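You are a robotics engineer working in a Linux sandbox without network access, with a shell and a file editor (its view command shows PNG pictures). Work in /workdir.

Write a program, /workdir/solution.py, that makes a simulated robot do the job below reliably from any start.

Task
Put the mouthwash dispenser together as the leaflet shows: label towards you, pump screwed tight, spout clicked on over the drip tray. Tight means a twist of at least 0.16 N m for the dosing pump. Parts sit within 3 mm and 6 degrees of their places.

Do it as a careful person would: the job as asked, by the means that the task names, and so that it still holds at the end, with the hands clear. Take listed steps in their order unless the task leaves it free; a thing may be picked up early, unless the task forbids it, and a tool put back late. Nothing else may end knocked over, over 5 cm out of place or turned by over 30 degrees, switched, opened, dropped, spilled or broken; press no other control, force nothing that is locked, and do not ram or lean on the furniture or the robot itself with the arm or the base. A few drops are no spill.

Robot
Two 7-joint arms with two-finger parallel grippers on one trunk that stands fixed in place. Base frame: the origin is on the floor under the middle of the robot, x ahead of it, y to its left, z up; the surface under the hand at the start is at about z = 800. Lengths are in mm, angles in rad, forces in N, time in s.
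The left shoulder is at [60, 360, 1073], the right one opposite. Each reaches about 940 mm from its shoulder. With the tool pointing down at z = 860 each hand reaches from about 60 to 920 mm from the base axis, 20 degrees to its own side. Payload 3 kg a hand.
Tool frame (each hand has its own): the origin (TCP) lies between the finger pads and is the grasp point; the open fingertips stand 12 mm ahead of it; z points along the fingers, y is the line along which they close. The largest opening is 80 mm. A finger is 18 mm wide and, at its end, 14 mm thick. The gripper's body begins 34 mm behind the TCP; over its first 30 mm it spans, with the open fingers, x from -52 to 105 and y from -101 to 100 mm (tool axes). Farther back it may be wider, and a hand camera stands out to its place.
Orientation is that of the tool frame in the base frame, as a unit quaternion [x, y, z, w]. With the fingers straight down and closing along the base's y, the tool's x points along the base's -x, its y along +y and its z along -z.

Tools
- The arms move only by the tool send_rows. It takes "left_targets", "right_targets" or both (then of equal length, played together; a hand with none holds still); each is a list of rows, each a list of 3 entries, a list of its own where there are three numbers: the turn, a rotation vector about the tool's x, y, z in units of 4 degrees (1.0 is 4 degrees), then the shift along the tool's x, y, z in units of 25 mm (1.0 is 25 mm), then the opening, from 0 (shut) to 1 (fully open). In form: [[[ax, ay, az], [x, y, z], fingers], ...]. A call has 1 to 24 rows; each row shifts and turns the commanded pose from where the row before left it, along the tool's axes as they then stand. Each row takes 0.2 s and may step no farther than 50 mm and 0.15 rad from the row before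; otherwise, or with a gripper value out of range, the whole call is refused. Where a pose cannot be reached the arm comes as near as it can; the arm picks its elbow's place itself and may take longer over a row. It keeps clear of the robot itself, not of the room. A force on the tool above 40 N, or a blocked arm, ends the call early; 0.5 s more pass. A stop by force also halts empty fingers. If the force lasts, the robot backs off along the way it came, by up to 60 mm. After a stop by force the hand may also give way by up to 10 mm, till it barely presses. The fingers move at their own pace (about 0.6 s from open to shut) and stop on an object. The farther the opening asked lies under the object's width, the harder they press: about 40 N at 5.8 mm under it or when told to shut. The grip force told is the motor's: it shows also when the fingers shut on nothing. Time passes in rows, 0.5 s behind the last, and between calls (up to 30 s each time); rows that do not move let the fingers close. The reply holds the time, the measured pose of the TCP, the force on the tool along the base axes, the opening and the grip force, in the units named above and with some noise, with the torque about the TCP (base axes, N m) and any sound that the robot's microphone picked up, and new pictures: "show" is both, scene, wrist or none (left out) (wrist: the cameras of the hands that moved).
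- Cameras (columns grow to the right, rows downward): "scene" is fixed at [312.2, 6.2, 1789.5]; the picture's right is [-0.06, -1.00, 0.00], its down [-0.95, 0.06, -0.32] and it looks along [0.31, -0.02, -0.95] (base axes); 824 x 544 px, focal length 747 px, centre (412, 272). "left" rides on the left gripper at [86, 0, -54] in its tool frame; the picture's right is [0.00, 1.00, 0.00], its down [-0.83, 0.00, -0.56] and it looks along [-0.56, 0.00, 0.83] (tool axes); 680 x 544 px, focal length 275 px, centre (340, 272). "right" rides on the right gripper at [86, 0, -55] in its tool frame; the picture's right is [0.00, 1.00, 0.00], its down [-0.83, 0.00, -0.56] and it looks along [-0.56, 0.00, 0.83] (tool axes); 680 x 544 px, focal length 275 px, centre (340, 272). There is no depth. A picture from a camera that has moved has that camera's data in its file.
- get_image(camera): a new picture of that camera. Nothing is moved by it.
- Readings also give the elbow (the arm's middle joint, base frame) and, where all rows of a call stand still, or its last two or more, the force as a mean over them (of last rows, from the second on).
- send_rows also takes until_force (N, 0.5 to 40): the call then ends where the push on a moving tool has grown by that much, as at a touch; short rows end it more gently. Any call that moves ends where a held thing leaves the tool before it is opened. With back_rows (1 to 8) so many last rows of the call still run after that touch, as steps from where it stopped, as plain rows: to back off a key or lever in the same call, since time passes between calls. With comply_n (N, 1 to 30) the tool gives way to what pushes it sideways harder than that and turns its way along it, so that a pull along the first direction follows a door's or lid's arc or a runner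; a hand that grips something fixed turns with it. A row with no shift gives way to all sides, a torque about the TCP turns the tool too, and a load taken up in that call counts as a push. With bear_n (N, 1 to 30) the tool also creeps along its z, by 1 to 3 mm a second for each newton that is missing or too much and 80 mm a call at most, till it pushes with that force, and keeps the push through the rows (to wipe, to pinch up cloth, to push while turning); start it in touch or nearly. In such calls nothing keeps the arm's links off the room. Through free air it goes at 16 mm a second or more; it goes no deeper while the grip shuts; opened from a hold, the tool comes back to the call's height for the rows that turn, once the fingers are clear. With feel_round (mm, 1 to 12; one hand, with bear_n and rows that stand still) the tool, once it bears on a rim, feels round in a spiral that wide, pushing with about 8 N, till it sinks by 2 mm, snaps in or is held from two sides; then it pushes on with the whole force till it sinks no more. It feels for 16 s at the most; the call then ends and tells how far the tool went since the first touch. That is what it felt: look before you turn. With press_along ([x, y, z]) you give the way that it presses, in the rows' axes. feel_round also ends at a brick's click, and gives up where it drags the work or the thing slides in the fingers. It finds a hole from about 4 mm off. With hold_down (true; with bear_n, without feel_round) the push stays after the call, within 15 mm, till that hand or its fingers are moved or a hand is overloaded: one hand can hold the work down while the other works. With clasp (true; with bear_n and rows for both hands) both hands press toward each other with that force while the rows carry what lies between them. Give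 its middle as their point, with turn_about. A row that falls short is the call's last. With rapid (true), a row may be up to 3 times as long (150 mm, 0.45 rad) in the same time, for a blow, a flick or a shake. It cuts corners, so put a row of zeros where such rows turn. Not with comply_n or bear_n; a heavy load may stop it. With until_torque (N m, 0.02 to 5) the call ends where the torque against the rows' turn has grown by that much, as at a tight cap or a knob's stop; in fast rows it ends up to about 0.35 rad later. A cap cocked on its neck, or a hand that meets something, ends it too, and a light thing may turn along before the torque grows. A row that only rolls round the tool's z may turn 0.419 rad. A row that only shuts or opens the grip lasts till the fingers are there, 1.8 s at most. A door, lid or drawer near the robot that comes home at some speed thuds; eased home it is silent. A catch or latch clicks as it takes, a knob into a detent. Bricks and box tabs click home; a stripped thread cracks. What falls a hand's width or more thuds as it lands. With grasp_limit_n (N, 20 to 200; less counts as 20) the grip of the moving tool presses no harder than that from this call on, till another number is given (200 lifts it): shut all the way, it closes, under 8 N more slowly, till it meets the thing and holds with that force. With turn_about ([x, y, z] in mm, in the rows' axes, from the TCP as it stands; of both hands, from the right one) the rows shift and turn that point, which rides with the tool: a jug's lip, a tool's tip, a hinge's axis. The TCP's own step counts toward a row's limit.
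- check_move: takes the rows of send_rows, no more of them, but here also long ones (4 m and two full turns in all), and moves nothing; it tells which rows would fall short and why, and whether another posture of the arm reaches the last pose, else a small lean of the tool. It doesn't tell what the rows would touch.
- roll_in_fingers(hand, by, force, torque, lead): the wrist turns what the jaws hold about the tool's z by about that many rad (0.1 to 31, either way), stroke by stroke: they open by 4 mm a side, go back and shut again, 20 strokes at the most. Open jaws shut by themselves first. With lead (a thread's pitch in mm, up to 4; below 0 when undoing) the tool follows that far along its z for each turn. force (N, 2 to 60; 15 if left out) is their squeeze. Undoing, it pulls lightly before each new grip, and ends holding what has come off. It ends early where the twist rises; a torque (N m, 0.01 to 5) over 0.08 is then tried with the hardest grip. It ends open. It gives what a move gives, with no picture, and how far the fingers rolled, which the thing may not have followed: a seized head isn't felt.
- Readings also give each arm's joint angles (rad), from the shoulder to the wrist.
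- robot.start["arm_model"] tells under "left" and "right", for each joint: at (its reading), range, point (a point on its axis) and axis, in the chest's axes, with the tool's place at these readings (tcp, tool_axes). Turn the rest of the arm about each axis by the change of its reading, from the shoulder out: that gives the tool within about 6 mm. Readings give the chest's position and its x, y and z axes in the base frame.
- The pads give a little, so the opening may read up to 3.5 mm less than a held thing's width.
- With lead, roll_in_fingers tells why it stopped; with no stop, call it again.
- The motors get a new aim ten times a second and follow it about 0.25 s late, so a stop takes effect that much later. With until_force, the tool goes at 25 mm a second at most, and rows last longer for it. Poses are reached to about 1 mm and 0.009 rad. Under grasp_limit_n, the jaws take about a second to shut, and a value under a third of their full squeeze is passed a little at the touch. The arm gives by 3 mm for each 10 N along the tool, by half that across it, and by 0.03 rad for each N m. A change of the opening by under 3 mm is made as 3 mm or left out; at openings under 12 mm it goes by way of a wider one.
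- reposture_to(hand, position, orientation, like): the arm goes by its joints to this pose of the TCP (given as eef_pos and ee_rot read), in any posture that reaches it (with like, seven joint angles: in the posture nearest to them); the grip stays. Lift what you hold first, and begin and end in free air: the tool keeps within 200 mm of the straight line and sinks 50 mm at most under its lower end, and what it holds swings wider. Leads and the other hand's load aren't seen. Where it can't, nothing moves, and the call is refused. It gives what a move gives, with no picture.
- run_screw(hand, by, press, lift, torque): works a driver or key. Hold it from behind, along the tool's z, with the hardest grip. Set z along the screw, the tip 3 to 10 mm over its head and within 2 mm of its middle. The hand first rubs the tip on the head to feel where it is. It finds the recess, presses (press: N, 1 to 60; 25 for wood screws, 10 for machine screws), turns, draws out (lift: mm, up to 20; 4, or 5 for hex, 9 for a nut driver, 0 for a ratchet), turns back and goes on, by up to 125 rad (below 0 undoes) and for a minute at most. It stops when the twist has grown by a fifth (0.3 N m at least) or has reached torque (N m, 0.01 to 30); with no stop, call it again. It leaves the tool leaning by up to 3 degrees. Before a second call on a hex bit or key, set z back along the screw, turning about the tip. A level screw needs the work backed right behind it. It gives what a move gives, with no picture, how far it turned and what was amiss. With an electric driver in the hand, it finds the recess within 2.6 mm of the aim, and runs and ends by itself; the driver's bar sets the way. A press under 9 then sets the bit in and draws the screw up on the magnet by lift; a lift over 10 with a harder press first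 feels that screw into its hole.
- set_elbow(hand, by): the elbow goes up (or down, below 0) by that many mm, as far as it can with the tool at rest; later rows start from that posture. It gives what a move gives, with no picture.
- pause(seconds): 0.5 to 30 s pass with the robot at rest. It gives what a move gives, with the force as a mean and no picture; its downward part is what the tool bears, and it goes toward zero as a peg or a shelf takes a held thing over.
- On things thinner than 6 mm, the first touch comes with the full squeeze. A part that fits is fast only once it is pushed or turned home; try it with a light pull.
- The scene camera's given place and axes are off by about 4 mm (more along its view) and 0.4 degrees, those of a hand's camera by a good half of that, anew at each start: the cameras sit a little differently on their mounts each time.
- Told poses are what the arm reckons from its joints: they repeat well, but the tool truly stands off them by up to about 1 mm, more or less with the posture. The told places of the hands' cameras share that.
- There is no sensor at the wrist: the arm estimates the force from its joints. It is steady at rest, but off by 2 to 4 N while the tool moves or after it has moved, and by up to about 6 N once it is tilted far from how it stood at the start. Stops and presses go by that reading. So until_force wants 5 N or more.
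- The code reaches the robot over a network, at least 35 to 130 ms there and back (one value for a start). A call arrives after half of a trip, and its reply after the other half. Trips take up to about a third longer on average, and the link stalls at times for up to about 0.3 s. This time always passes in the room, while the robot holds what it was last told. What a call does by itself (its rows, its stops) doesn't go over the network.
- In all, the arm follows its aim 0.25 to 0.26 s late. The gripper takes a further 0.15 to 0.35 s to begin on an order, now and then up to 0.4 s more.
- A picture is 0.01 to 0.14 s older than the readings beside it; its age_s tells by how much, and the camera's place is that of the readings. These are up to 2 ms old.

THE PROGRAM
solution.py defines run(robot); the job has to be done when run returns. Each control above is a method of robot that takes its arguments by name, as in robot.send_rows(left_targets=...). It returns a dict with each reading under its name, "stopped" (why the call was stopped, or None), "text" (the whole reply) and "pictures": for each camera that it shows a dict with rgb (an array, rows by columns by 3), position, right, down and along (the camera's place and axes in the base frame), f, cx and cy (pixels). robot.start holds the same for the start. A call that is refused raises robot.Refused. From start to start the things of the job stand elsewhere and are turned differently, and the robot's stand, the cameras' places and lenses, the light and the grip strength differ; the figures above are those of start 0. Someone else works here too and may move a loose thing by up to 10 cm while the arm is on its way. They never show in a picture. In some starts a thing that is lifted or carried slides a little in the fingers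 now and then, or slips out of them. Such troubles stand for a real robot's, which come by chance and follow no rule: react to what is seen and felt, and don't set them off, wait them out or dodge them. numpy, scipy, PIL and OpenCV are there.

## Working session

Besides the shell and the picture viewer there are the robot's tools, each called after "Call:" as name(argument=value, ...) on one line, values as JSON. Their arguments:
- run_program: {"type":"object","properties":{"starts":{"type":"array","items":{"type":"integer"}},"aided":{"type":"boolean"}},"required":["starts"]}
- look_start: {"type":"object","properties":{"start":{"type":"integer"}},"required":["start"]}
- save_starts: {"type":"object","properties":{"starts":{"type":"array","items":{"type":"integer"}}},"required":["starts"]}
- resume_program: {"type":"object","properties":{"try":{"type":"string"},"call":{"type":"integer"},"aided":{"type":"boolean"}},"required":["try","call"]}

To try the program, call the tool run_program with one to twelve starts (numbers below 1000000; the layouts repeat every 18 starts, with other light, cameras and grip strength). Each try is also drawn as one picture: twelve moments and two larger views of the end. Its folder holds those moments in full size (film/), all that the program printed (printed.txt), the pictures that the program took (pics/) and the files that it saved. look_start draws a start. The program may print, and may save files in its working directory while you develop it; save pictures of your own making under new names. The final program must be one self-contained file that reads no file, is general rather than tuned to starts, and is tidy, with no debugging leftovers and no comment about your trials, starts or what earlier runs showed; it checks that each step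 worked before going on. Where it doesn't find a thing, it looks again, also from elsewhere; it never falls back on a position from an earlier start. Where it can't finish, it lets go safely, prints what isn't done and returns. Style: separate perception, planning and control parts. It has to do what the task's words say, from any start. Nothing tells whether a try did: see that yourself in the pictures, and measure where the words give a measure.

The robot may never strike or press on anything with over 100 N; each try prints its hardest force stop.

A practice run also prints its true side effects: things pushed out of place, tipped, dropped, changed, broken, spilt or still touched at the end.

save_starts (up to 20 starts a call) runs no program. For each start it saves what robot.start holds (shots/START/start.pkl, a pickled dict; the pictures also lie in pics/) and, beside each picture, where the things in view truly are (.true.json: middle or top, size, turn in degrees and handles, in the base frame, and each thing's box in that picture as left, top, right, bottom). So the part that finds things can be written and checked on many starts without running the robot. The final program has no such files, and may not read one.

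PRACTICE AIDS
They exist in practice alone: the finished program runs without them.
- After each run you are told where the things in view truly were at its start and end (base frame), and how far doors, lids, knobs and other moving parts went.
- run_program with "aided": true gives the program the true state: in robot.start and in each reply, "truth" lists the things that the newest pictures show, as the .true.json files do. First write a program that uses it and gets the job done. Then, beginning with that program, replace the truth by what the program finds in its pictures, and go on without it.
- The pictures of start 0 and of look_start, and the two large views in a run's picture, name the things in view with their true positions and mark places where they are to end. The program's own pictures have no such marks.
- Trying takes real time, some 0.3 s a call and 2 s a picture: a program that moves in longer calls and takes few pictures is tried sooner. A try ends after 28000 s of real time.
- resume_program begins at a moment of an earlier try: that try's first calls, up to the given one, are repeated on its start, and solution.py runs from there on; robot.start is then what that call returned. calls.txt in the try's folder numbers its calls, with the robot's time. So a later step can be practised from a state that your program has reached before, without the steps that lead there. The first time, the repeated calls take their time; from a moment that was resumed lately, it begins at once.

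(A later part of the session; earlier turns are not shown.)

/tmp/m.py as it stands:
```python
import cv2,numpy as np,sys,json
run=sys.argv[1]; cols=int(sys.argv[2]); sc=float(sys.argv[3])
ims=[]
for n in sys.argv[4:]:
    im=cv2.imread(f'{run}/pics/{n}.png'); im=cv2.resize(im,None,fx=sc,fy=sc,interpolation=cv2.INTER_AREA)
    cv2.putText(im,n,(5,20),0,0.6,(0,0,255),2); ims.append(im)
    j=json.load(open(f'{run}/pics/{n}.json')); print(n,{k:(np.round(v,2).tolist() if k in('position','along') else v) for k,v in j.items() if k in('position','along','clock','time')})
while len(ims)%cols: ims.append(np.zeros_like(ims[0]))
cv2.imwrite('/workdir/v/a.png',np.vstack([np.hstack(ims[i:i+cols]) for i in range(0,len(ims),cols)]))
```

View /workdir/runs/032_start130/film.png

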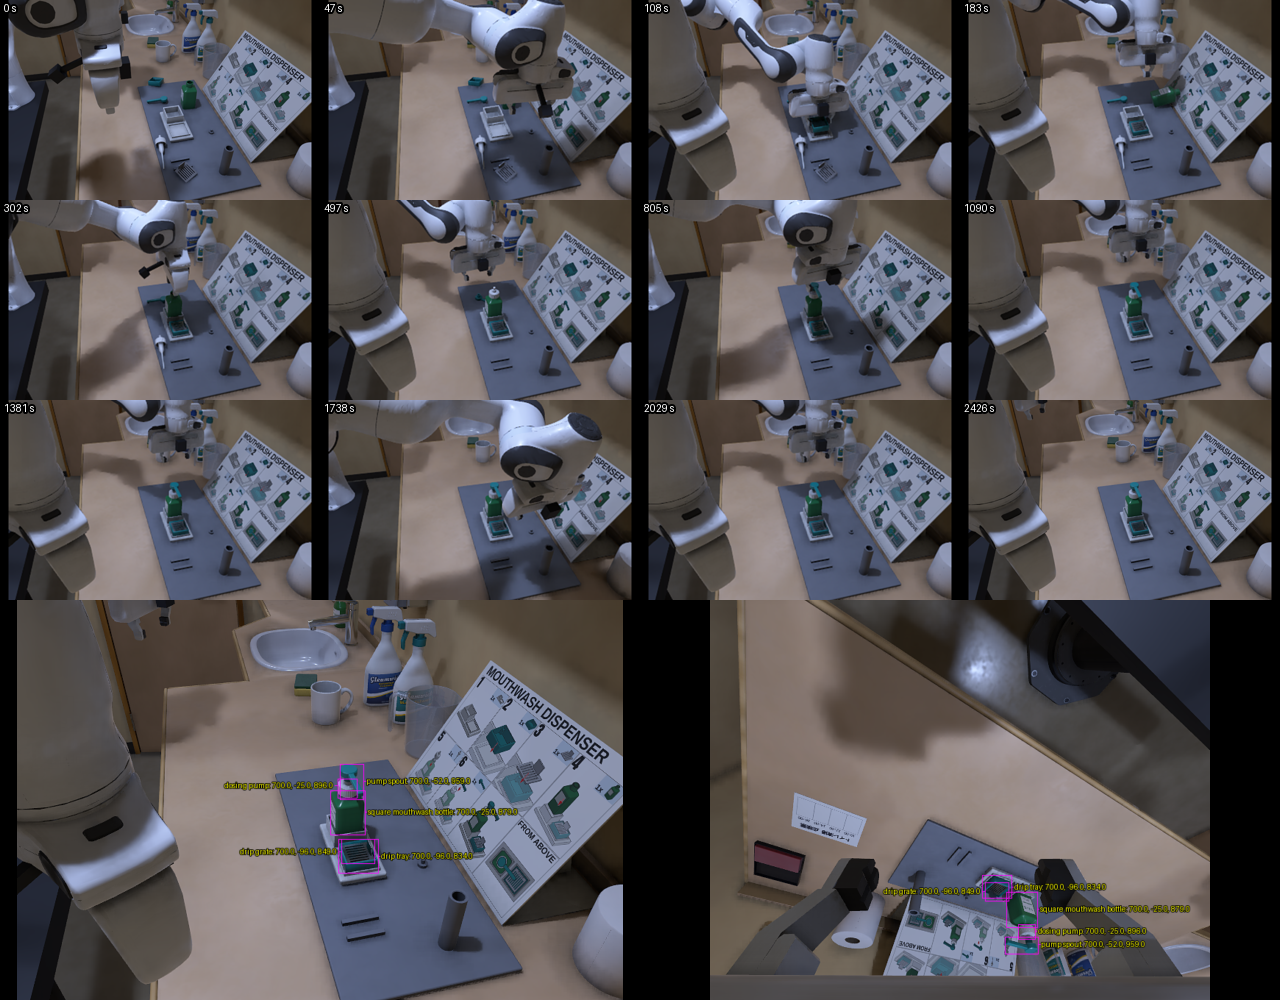

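```bash
cd /workdir; cat src/d_scene.py; ls runs/032_start130/pics | grep png | tr '\n' ' '; grep -n roll runs/032_start130/calls.txt
```

```text
# ======================================================================================
# Perception: what is where
# ======================================================================================

TABLE_HEIGHT = 800.0
WORK_AREA = np.array([270, 430])     # half sizes, round the board's middle
SPARE_SPOTS = [(-215, -110), (-215, 110), (-45, 205)]     # on and by the board, in its frame
MEETING_SPOTS = [(-120, y, z) for y in (-140, 0, 140) for z in (110, 160, 220)]
NEAR = 280.0                         # from this far a camera shows a part well
CERTAIN, CONVINCING, DOUBTFUL = 0.65, 0.45, 0.33   # agreements: no need to search on, found, and gone if under

# How far a part may be from its seat and count as set in: sideways, upwards and in angle.
# The pump can't but find the neck's middle, and it and the spout are driven home afterwards.
SEATED_WITHIN = {TRAY: (3.5, 2.2, 4.5 * DEG), GRATE: (3.5, 2.5, 4.5 * DEG), BOTTLE: (3.5, 2.5, 4.5 * DEG),
                 PUMP: (9.0, 10.0, 10 * DEG), SPOUT: (3.5, 4.0, 4.5 * DEG)}

# How far a fit may move a thing: mm along x, y, z and rad about them. IN_JAWS is in the tool's axes.
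WIDE = (8, 8, 8, 0.3, 0.3, 0.3)
LOOSE = (6, 6, 5, 0.2, 0.2, 0.2)
LEVEL = (20, 20, 0.4, 0.006, 0.006, 0.1)
IN_JAWS = (4, 1.5, 4, 0.1, 0.15, 0.1)
SNUG = (0.4, 0.4, 0.4, 0.015, 0.015, 0.015)
PLAY = (1.5, 1.5, 1, 0.01, 0.01, 0.03)
SWIVEL = (2, 2, 1, 0.01, 0.01, 0.1)
SEATED = (0.25, 0.25, 0.25, 0.004, 0.004, 0.01)

# How a thing may have moved in the jaws, the likeliest first: turns (degrees about the tool's axes) and a shift.
SLIDES = [(lattice((0, 10, 0), 2.5), 7), (lattice((9, 3, 9), 3), 2), (lattice((0, 10, 0), 5), 44),
          (lattice((0, 60, 0), 5), 20), (lattice((36, 24, 36), 12), 6)]


def mosaic(maps, unseen=0.0):
    """The weighted mean of (map, weight) pairs from several views."""
    values, weights = np.array(maps).transpose(1, 0, 2, 3)
    return (np.sum(values * weights, 0) + 0.04 * unseen) / (np.sum(weights, 0) + 0.04)


def canonical(kind, T):
    """Of the poses that look the same, a round thing's with its y level and a square one's with the least yaw."""
    if kind.symmetry == 0 and tilt_of(T) > 30 * DEG:
        across = unit(np.cross(Z, T[:3, 2]))
        return pose(T[:3, 3], np.c_[np.cross(across, T[:3, 2]), across, T[:3, 2]])
    return T


@dataclass
class Sighting:
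    pose: np.ndarray
    agreement: float
    weight: float         # grows with the length of the edges that agree


def weightiest(sightings):
    return max(sightings, key=lambda sighting: sighting.weight, default=None)


class Scene:
    """Where the things of the job are, kept up to date from every new view."""

    def __init__(self):
        self.poses = {}                # a thing that is held or was never seen has none
        self.missing = {kind: [] for kind in (STAND, *PARTS)}   # things to be found, with the views since they went
        self.seated = {}               # for each part that is in its seat, its pose in the frame of what it sits on
        self.faces = np.zeros((4, 2))  # for each side of the bottle: how much of it looked pale, and how much was seen

    @property
    def board(self):
        return self.poses[BOARD]

    def obstacles(self, but=None):
        boxes = SURROUNDINGS.at(self.board)
        for kind, T in self.poses.items():
            if kind is not but and not (but is STAND and kind in self.seated):
                boxes += kind.boxes.at(T)
        return boxes

    def knows(self, kind):
        """Whether a thing's pose can be relied on; the seated parts go with the stand."""
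        return kind in self.poses and kind not in self.missing and not (STAND in self.missing and kind in self.seated)

    def covers(self, but):
        things = [(kind.shape, self.poses[kind]) for kind in (STAND, *PARTS) if kind is not but and self.knows(kind)]
        return [(HOLDER, self.board), (LEAFLET, self.board), *things]

    def floor(self, places):
        on_board = (np.abs(carry(inverse(self.board), places)[..., :2]) < BOARD_HALF).all(-1)
        return self.board[2, 3] + BOARD_TOP * on_board

    def clearest(self, kind, T, views, count=4):
        """The views that would show the most of a thing at this pose."""
        shown = [view.edges(kind.shape, T, self.covers(kind)).lengths.sum() for view in views]
        return [views[k] for k in np.argsort(shown)[::-1][:count] if shown[k] > 60]

    def find_board(self, views):
        ground = level_grid((700, 0), (450, 650), 5.0, TABLE_HEIGHT + BOARD_TOP)
        flat = mosaic([from_above(view, BOARD.colour, ground) for view in views], unseen=0.5)
        response, yaws = likeness(flat, blob_filter(footprint(BOARD, 5.0), 2), np.arange(-60, 61, 4) * DEG)
        guesses = []
        for cell in peaks(response, ground, 2):
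            poses = [upright((*ground[cell][:2], TABLE_HEIGHT), yaws[cell] + a * DEG) for a in range(-4, 5)]
            guesses += search(BOARD.shape, poses, lattice((25, 25, 0), 5), views, grain=3, count=1)
        if not guesses:
            return False
        T, score = best_fit(BOARD, guesses, views, (10, 10, 3, 0.003, 0.003, 0.05))
        if score > 0.25:
            self.poses[BOARD] = T
        return BOARD in self.poses

    def calibrate(self, views):
        """Finds how the cameras are turned on the hands, from views of the board and the stand from many sides."""
        leeway = (10, 10, 3, 0.002, 0.002, 0.05)
        board = fit(BOARD.shape, self.board, views, leeway, spreads=(6, 4, 3, 2))
        stand = upright(self.poses[STAND][:3, 3], yaw_of(self.poses[STAND]))
        stand = search(STAND.shape, [stand], lattice((4, 4, 4), 1.0), views, count=1)[0]
        board, stand = fit_with_lenses((BOARD.shape, STAND.shape), (board, stand), views, leeway)
        self.poses.update({BOARD: board, STAND: stand})

    def proposals(self, kind, views):
        """Places in the work area that look like the thing from above, the likeliest first."""
        cell = 1.0 if kind.slots else 2.0
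        lying = resting(kind, kind.rests[0], self.board[:3, 3], self.board[2, 3] + BOARD_TOP)
        height = carry(lying, kind.slots[0][0] if kind.slots else kind.shape.middle)[2]
        ground = level_grid(self.board[:2, 3], WORK_AREA, cell, height)
        maps = [from_above(view, kind.colour, ground, self.covers(kind)) for view in views]
        image, yaws = footprint(kind, cell), np.arange(0, 360 / max(kind.symmetry, 1), 8) * DEG
        if kind.colour == "pale":
            outline, slack = contrast(image, 2), np.ones((int(14 / cell),) * 2)
            outline /= np.abs(outline).sum()
            yaws = yaws[yaws < np.pi] if kind.slots else yaws
            response = mosaic([(cv2.dilate(likeness(np.tanh(contrast(flat, 2) / 0.04) * (seen > 0), outline, yaws)[0],
                                           slack), seen) for flat, seen in maps])
            response = cv2.GaussianBlur(response, (0, 0), 3 / cell)
        else:
            response = likeness(mosaic(maps), blob_filter(image, 6), yaws)[0]
        probes = np.tile(np.eye(4), (60 * 90, 1, 1))
        probes[:, :3, 3] = cv2.resize(ground, (60, 90)).reshape(-1, 3)
        probes[:, 2, 3] = self.board[2, 3] + 22
        free = Boxes.spanning((-np.ones(3), np.ones(3))).at(probes).gap(self.obstacles(kind), 2) > 1
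        response *= cv2.resize(free.reshape(90, 60).astype(np.float32), response.shape[::-1]) ** 2
        return [ground[cell] for cell in peaks(response, ground, 4)]

    def sighting(self, kind, guesses, views):
        """The best of these guesses, fitted; it counts for less if it hovers, is sunk in something or shows little."""
        views, covers = self.clearest(kind, guesses[0], views), self.covers(kind)
        if not views:
            return Sighting(guesses[0], 0.0, 0.0)
        T, score = best_fit(kind, guesses, views, LOOSE, covers)
        if not self.sits(kind, T):
            score -= 0.04 * max(abs(kind.boxes.at(T).gap(self.obstacles(kind))[0]) - 3.5, 0)
        length = np.mean([view.edges(kind.shape, T, covers).spans.sum() for view in views])
        usual = kind.shape.lengths[kind.shape.showing(kind.shape.middle + (60, 40, 200) @ kind.rests[0])].sum()
        score *= min(length / (0.45 * usual), 1)
        return Sighting(T, score, (score - DOUBTFUL) * length)

    def let_down(self, kind, rots, place, reach):
        """For a thing turned in each of these ways: a pose at the place, and shifts that lay it on what is about."""
        half, cell = reach + kind.shape.radius + 3, 1.5
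        heights = self.obstacles(kind).tops(level_grid(place[:2], (half, half), cell, 0)[..., :2])
        spots, poses, shifts = lattice((reach, reach, 0), 3), [], []
        for rot in rots:
            T = resting(kind, rot, place, 0)
            points = carry(T, kind.shape.points[::len(kind.shape.points) // 150 + 1])
            cells = ((points[:, :2] + spots[:, None, :2] - place[:2] + half) / cell + 0.5).astype(int)
            lifts = (heights[cells[..., 1], cells[..., 0]] - points[:, 2]).max(1)
            poses.append(shifted(T, Z * np.median(lifts)))
            shifts.append(spots + Z * np.clip(lifts - np.median(lifts), -70, 70)[:, None])
        return poses, np.array(shifts)

    def examine(self, kind, place, rests, views):
        """The best sighting of a thing that lies near a place in about one of these ways."""
        rots = [turn(Z * yaw * DEG) @ rest for rest in rests
                for yaw in range(0, 360 // max(kind.symmetry * (abs(rest[2, 2]) > 0.999), 1), 12)]
        poses, shifts = self.let_down(kind, rots, place, 0.45 * kind.shape.radius + 15)
        near, covers = self.clearest(kind, poses[0], views, 3), self.covers(kind)
        if not near:
            return Sighting(poses[0], 0.0, 0.0)
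        guesses = [fit(kind.shape, T, near, WIDE, covers, spreads=(6, 5, 4, 3, 2, 1.5))
                   for T in search(kind.shape, poses, shifts, near, covers, 1.5, min(6 + 6 * len(rests), 120), 6)]
        guesses.sort(key=lambda T: -(agreement(kind, T, near, covers) or 0))
        return self.sighting(kind, guesses[:4], views)

    def sightings(self, kind, views, discounted):
        """Ever more thorough searches: in its seat, lying as usual, lying in another way, leaning on something."""
        places, found = self.proposals(kind, views), []
        if kind in self.poses:
            places.insert(0, carry(self.poses[kind], kind.shape.middle))
        if self.can_seat(kind):
            places += [carry(self.poses[STAND], SEATS[part][1]) for part in (TRAY, BOTTLE)]
            yield self.sighting(kind, self.seats(kind)[:1], views)
        for rests in filter(None, (kind.rests[:1], kind.rests[1:])):
            for place in places:
                found.append(self.examine(kind, place, rests, discounted))
                yield found[-1]
        if kind in self.poses and kind in PARTS:
            middle = carry(weightiest(found).pose, kind.shape.middle)
            for place in [middle, places[0]][:1 + (np.linalg.norm((middle - places[0])[:2]) > 15)]:
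                yield self.examine(kind, place, attitudes(kind, 24 * DEG), discounted)

    def find(self, kind):
        """Searches the views for a missing thing; a doubtful sighting is kept as a place to look at."""
        views, found = self.missing[kind], []
        discounted = [view.discounting([(BOARD.shape, self.board), *self.covers(kind)]) for view in views]
        for sighting in self.sightings(kind, views, discounted):
            found.append(sighting)
            if sighting.agreement > CERTAIN:
                break
        best = weightiest(found)
        if best is None or best.agreement < DOUBTFUL:
            return False
        middle = carry(best.pose, kind.shape.middle)
        if len(kind.rests) > 1:
            best = weightiest([best, self.examine(kind, middle, kind.rests[1:], discounted)])
        if kind.telltale:
            near, twin = self.clearest(kind, best.pose, discounted), best.pose @ kind.overturned
            best = max(best, self.sighting(kind, [twin], discounted),
                       key=lambda sighting: way_up_evidence(kind, sighting.pose, near, self.covers(kind)))
        close = sum(np.linalg.norm(view.camera[:3, 3] - middle) < NEAR for view in views)
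        if best.agreement < (CONVINCING if close > 2 else CERTAIN):
            self.poses[kind] = canonical(kind, best.pose)
            return False
        self.put(kind, best.pose)
        if kind is STAND:
            self.confirm(views)
        if kind is BOTTLE:
            self.faces[:] = 0
            for view in views:
                self.read_label(view)
        return True

    def put(self, kind, T):
        """Notes a thing's pose, and with it those of the parts that sit on it."""
        self.poses[kind] = canonical(kind, T)
        self.missing.pop(kind, None)
        for part, on_parent in self.seated.items():
            if SEATS[part][0] is kind:
                self.put(part, T @ on_parent)

    def lose(self, kind, views=()):
        """Marks a thing as missing, and with a part those that sit on it; their last poses are still kept clear of."""
        self.missing[kind] = list(views)
        self.seated.pop(kind, None)
        for part in [part for part in self.seated if SEATS[part][0] is kind is not STAND]:
            self.lose(part, views)

    def observe(self, view):
        for views in self.missing.values():
            views[:] = [*views[-7:], view]
        for kind in (STAND, *PARTS):
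            if self.knows(kind):
                self.track(kind, view)
        if self.knows(BOTTLE):
            self.read_label(view)

    def shown(self, kind, view):
        """The share of a thing's edges that a view shows from near by."""
        T, eye = self.poses[kind], view.camera[:3, 3]
        if np.linalg.norm(carry(T, kind.shape.middle) - eye) > NEAR:
            return 0.0
        facing = kind.shape.showing(carry(inverse(T), eye))
        return len(view.edges(kind.shape, T, self.covers(kind)).points) / max(len(facing), 1)

    def track(self, kind, view):
        """Refines a thing's pose by a new view, or notices that it has gone."""
        fixed = kind is STAND or kind in self.seated
        if self.shown(kind, view) < (0.25 if fixed else 0.6):
            return
        T, score = refit(kind, self.poses[kind], view, *((SEATED, LEVEL) if fixed else (SNUG, LOOSE)),
                         self.covers(kind))
        moved = np.linalg.norm(carry(T, kind.shape.middle) - carry(self.poses[kind], kind.shape.middle))
        if score >= DOUBTFUL and moved < (2 if kind in self.seated else 9):
            self.put(kind, T)
        elif kind not in self.seated:
            self.lose(kind, [view])

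    def confirm(self, views):
        """Checks the seated parts against fresh views; one that they don't bear out is counted missing."""
        for kind in PARTS:
            if kind in self.seated and not self.bear_out(kind, self.clearest(kind, self.poses[kind], views, 3)):
                self.lose(kind, views)

    def bear_out(self, kind, views):
        T, covers = self.poses[kind], self.covers(kind)
        if kind is TRAY and GRATE not in self.seated and way_up_evidence(kind, T, views, covers) < 0:
            return False
        scores = [agreement(kind, fit(kind.shape, T, [view], PLAY, covers), [view], covers) or 0.0 for view in views]
        return not scores or np.mean(scores) > (DOUBTFUL + CONVINCING) / 2

    def swivelled(self, kind, views):
        """A seated part's pose, with its turn about its own axis measured anew."""
        guesses = [self.poses[kind] @ upright((0, 0, 0), a * DEG) for a in range(-24, 25, 6)]
        return best_fit(kind, guesses, views, SWIVEL, self.covers(kind))[0]

    def in_jaws(self, kind, expected, view):
        """A held thing's pose in the tool frame, or None if the view doesn't show it there."""
        axes, covers = view.tool[:3, :3], self.covers(kind)
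        T, score = refit(kind, view.tool @ expected, view, SNUG, IN_JAWS, covers, axes)
        for turns, reach in SLIDES:
            if score < CERTAIN:
                poses = [view.tool @ pose(rot=turn(vector * DEG)) @ inverse(view.tool) @ T for vector in turns]
                shifts = lattice((reach, 0, reach), np.clip(reach / 8, 1, 2), axes)
                guesses = search(kind.shape, poses, shifts, [view], covers, 0.7, 3, 4.0)
                rival = best_fit(kind, guesses, [view], IN_JAWS, covers, axes)
                if rival[1] > score + 0.06:
                    T, score = rival
        distance, angle = apart(T, view.tool @ expected)
        needed = DOUBTFUL if distance < 8 and angle < 8 * DEG else (CONVINCING + CERTAIN) / 2
        return inverse(view.tool) @ T if score > needed else None

    def read_label(self, view):
        """Notes which sides of the bottle look pale, and turns its pose to have the likeliest for the label at -x."""
        for k in range(4):
            T = self.poses[BOTTLE] @ upright((0, 0, 0), k * np.pi / 2)
            points = carry(T, LABEL)
            facing = np.dot(unit(points.mean(0) - view.camera[:3, 3]), T[:3, 0])
            columns, rows = view.project(points[view.sees(points, self.covers(BOTTLE))])[0].round().astype(int).T
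            if facing > 0.25:
                self.faces[k] += facing * np.array([np.sum(view.features[rows, columns, 1] > -0.25), len(rows)])
        k = np.argmax((self.faces[:, 0] + 1) / (self.faces[:, 1] + 3))
        if k:
            self.seated.pop(BOTTLE, None)
            self.poses[BOTTLE] = self.poses[BOTTLE] @ upright((0, 0, 0), k * np.pi / 2)
            self.faces = np.roll(self.faces, -k, axis=0)

    def knows_label(self):
        """Whether the label has been seen, or else all the three bare sides."""
        pale, seen = self.faces.T
        share = np.where(seen > 4, pale / np.maximum(seen, 1), np.nan)
        return np.sum(share > 0.5) == 1 or np.sum(share < 0.25) == 3

    def seats(self, kind):
        """The poses in which a part may be set into the dispenser; the pump's are before it is screwed down."""
        parent, offset = SEATS[kind]
        place, yaw = carry(self.poses[parent], offset), yaw_of(self.poses[STAND])
        if kind is GRATE:
            yaw += wrap(yaw_of(self.poses[TRAY]) - yaw, np.pi / 2)
        turns = {TRAY: range(0, 360, 90), PUMP: range(0, 360, 15), SPOUT: [-90]}.get(kind, [0])
        return [upright(place + Z * THREAD_LENGTH * (kind is PUMP), yaw + a * DEG) for a in turns]

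    def off_seat(self, kind, T):
        """How far a pose is from the part's seat: sideways, upwards, and the angle."""
        seat = min(self.seats(kind), key=lambda seat: apart(seat, T)[1])
        offset = carry(T, kind.shape.middle) - carry(seat, kind.shape.middle)
        return np.linalg.norm(offset[:2]), offset[2], apart(seat, T)[1] if kind.symmetry else tilt_of(T)

    def spout_askew(self, T):
        return wrap(yaw_of(T) - yaw_of(self.seats(SPOUT)[0]))

    def can_seat(self, kind):
        """Whether what a part sits on is in its place."""
        return kind in SEATS and STAND not in self.missing and SEATS[kind][0] in (STAND, *self.seated)

    def sits(self, kind, T):
        if not self.can_seat(kind):
            return False
        offsets = self.off_seat(kind, T)
        return offsets[1] > -THREAD_LENGTH - 4 and all(np.less(offsets, SEATED_WITHIN[kind]))

    def accept(self, kind, sunk=0.0):
        """Counts a part as seated from now on, this far under where it is set in."""
        seat = min(self.seats(kind), key=lambda seat: apart(seat, self.poses[kind])[1])
        if kind is SPOUT:
            seat = upright(seat[:3, 3], yaw_of(self.poses[kind]))
        self.seated[kind] = inverse(self.poses[SEATS[kind][0]]) @ shifted(seat, -Z * sunk)

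    def dropped(self, kind, T):
        """Where a thing that falls from this pose is to be looked for."""
        rot = T[:3, :3] if kind.symmetry else kind.rests[0]
        return self.let_down(kind, [rot], carry(T, kind.shape.middle), 0)[0][0]

    def spare_places(self, kind, rests, yaws=range(0, 360, 30)):
        """Poses in which a part could be left lying in one of these ways, well clear of everything."""
        places, obstacles = carry(self.board, [(*spot, 0) for spot in SPARE_SPOTS]), self.obstacles(kind)
        poses = np.array([resting(kind, tipped(Z, yaw) @ rest, place, self.floor(place))
                          for place in places for rest in rests for yaw in yaws])
        low, high = (kind.boxes.at(pose(Z * rise) @ poses).gap(obstacles) for rise in (0, 30))
        return list(poses[(low > -4) & (high > 24)])
000_left.png 000_right.png 000_scene.png 007_left.png 012_left.png 017_left.png 021_left.png 029_right.png 034_right.png 039_right.png 043_right.png 051_left.png 053_left.png 062_left.png 067_left.png 069_left.png 078_left.png 084_right.png 086_right.png 094_right.png 098_right.png 1004_left.png 1008_left.png 1012_left.png 1016_left.png 1023_right.png 1027_right.png 102_right.png 1031_right.png 1035_right.png 1039_right.png 1043_right.png 1047_right.png 1051_right.png 1057_left.png 1062_left.png 1066_left.png 1070_left.png 110_right.png 116_left.png 118_left.png 126_left.png 138_left.png 142_left.png 147_left.png 151_left.png 153_left.png 161_left.png 165_left.png 177_right.png 184_right.png 188_right.png 196_right.png 199_right.png 201_right.png 208_right.png 211_right.png 215_right.png 221_right.png 225_right.png 233_right.png 238_left.png 247_left.png 250_left.png 252_left.png 259_left.png 269_left.png 273_left.png 277_left.png 281_left.png 283_left.png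 290_left.png 300_left.png 304_left.png 308_left.png 312_left.png 314_left.png 318_left.png 321_left.png 333_right.png 340_right.png 349_right.png 354_right.png 358_right.png 365_left.png 367_left.png 374_left.png 378_left.png 389_right.png 395_right.png 405_right.png 418_right.png 422_right.png 426_right.png 430_right.png 436_right.png 440_right.png 444_right.png 449_right.png 453_right.png 457_right.png 461_right.png 467_left.png 471_left.png 475_left.png 480_left.png 484_left.png 488_left.png 492_left.png 497_left.png 503_right.png 507_right.png 511_right.png 515_right.png 520_right.png 524_right.png 528_right.png 532_right.png 538_left.png 542_left.png 546_left.png 550_left.png 557_right.png 561_right.png 565_right.png 569_right.png 574_right.png 578_right.png 582_right.png 588_left.png 592_left.png 596_left.png 600_left.png 605_left.png 609_left.png 613_left.png 617_left.png 624_right.png 628_right.png 632_right.png 636_right.png 641_right.png 645_right.png 649_right.png 653_right.png 659_left.png 663_left.png 667_left.png 671_left.png 676_left.png 680_left.png 684_left.png 689_left.png 693_left.png 697_left.png 702_left.png 706_left.png 710_left.png 714_left.png 720_right.png 724_right.png 728_right.png 732_right.png 737_right.png 741_right.png 745_right.png 751_left.png 755_left.png 759_left.png 764_left.png 768_left.png 772_left.png 776_left.png 782_right.png 786_right.png 790_right.png 794_right.png 798_right.png 803_right.png 807_right.png 811_right.png 817_left.png 823_left.png 829_left.png 835_left.png 840_left.png 845_left.png 849_left.png 855_right.png 859_right.png 863_right.png 867_right.png 872_right.png 876_right.png 880_right.png 886_left.png 892_left.png 898_left.png 904_left.png 908_left.png 912_left.png 916_left.png 921_left.png 927_right.png 931_right.png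 935_right.png 939_right.png 943_right.png 947_right.png 951_right.png 957_right.png 961_right.png 965_right.png 969_right.png 973_right.png 977_right.png 981_right.png 987_left.png 991_left.png 995_left.png 999_left.png 210:210 433.1 s roll_in_fingers
```

```bash
cd /workdir; python /tmp/m.py runs/032_start130 3 0.75 389_right 395_right 405_right 418_right 422_right 426_right 430_right 436_right 440_right
```

```text
389_right {'position': [558.3, -132.1, 905.0], 'along': [0.39, 0.86, 0.33]}
395_right {'position': [703.2, -112.0, 1041.4], 'along': [-0.03, 0.55, -0.83]}
405_right {'position': [704.5, -111.5, 1020.8], 'along': [-0.03, 0.56, -0.83]}
418_right {'position': [706.0, -112.1, 1079.3], 'along': [-0.03, 0.56, -0.83]}
422_right {'position': [696.5, -98.5, 1087.5], 'along': [0.06, 0.4, -0.91]}
426_right {'position': [599.0, -64.8, 1063.0], 'along': [0.7, -0.0, -0.71]}
430_right {'position': [692.7, -29.1, 1087.2], 'along': [0.07, -0.41, -0.91]}
436_right {'position': [743.3, -494.0, 1012.6], 'along': [0.07, 0.4, -0.91]}
440_right {'position': [648.4, -461.3, 989.3], 'along': [0.7, 0.0, -0.72]}
```

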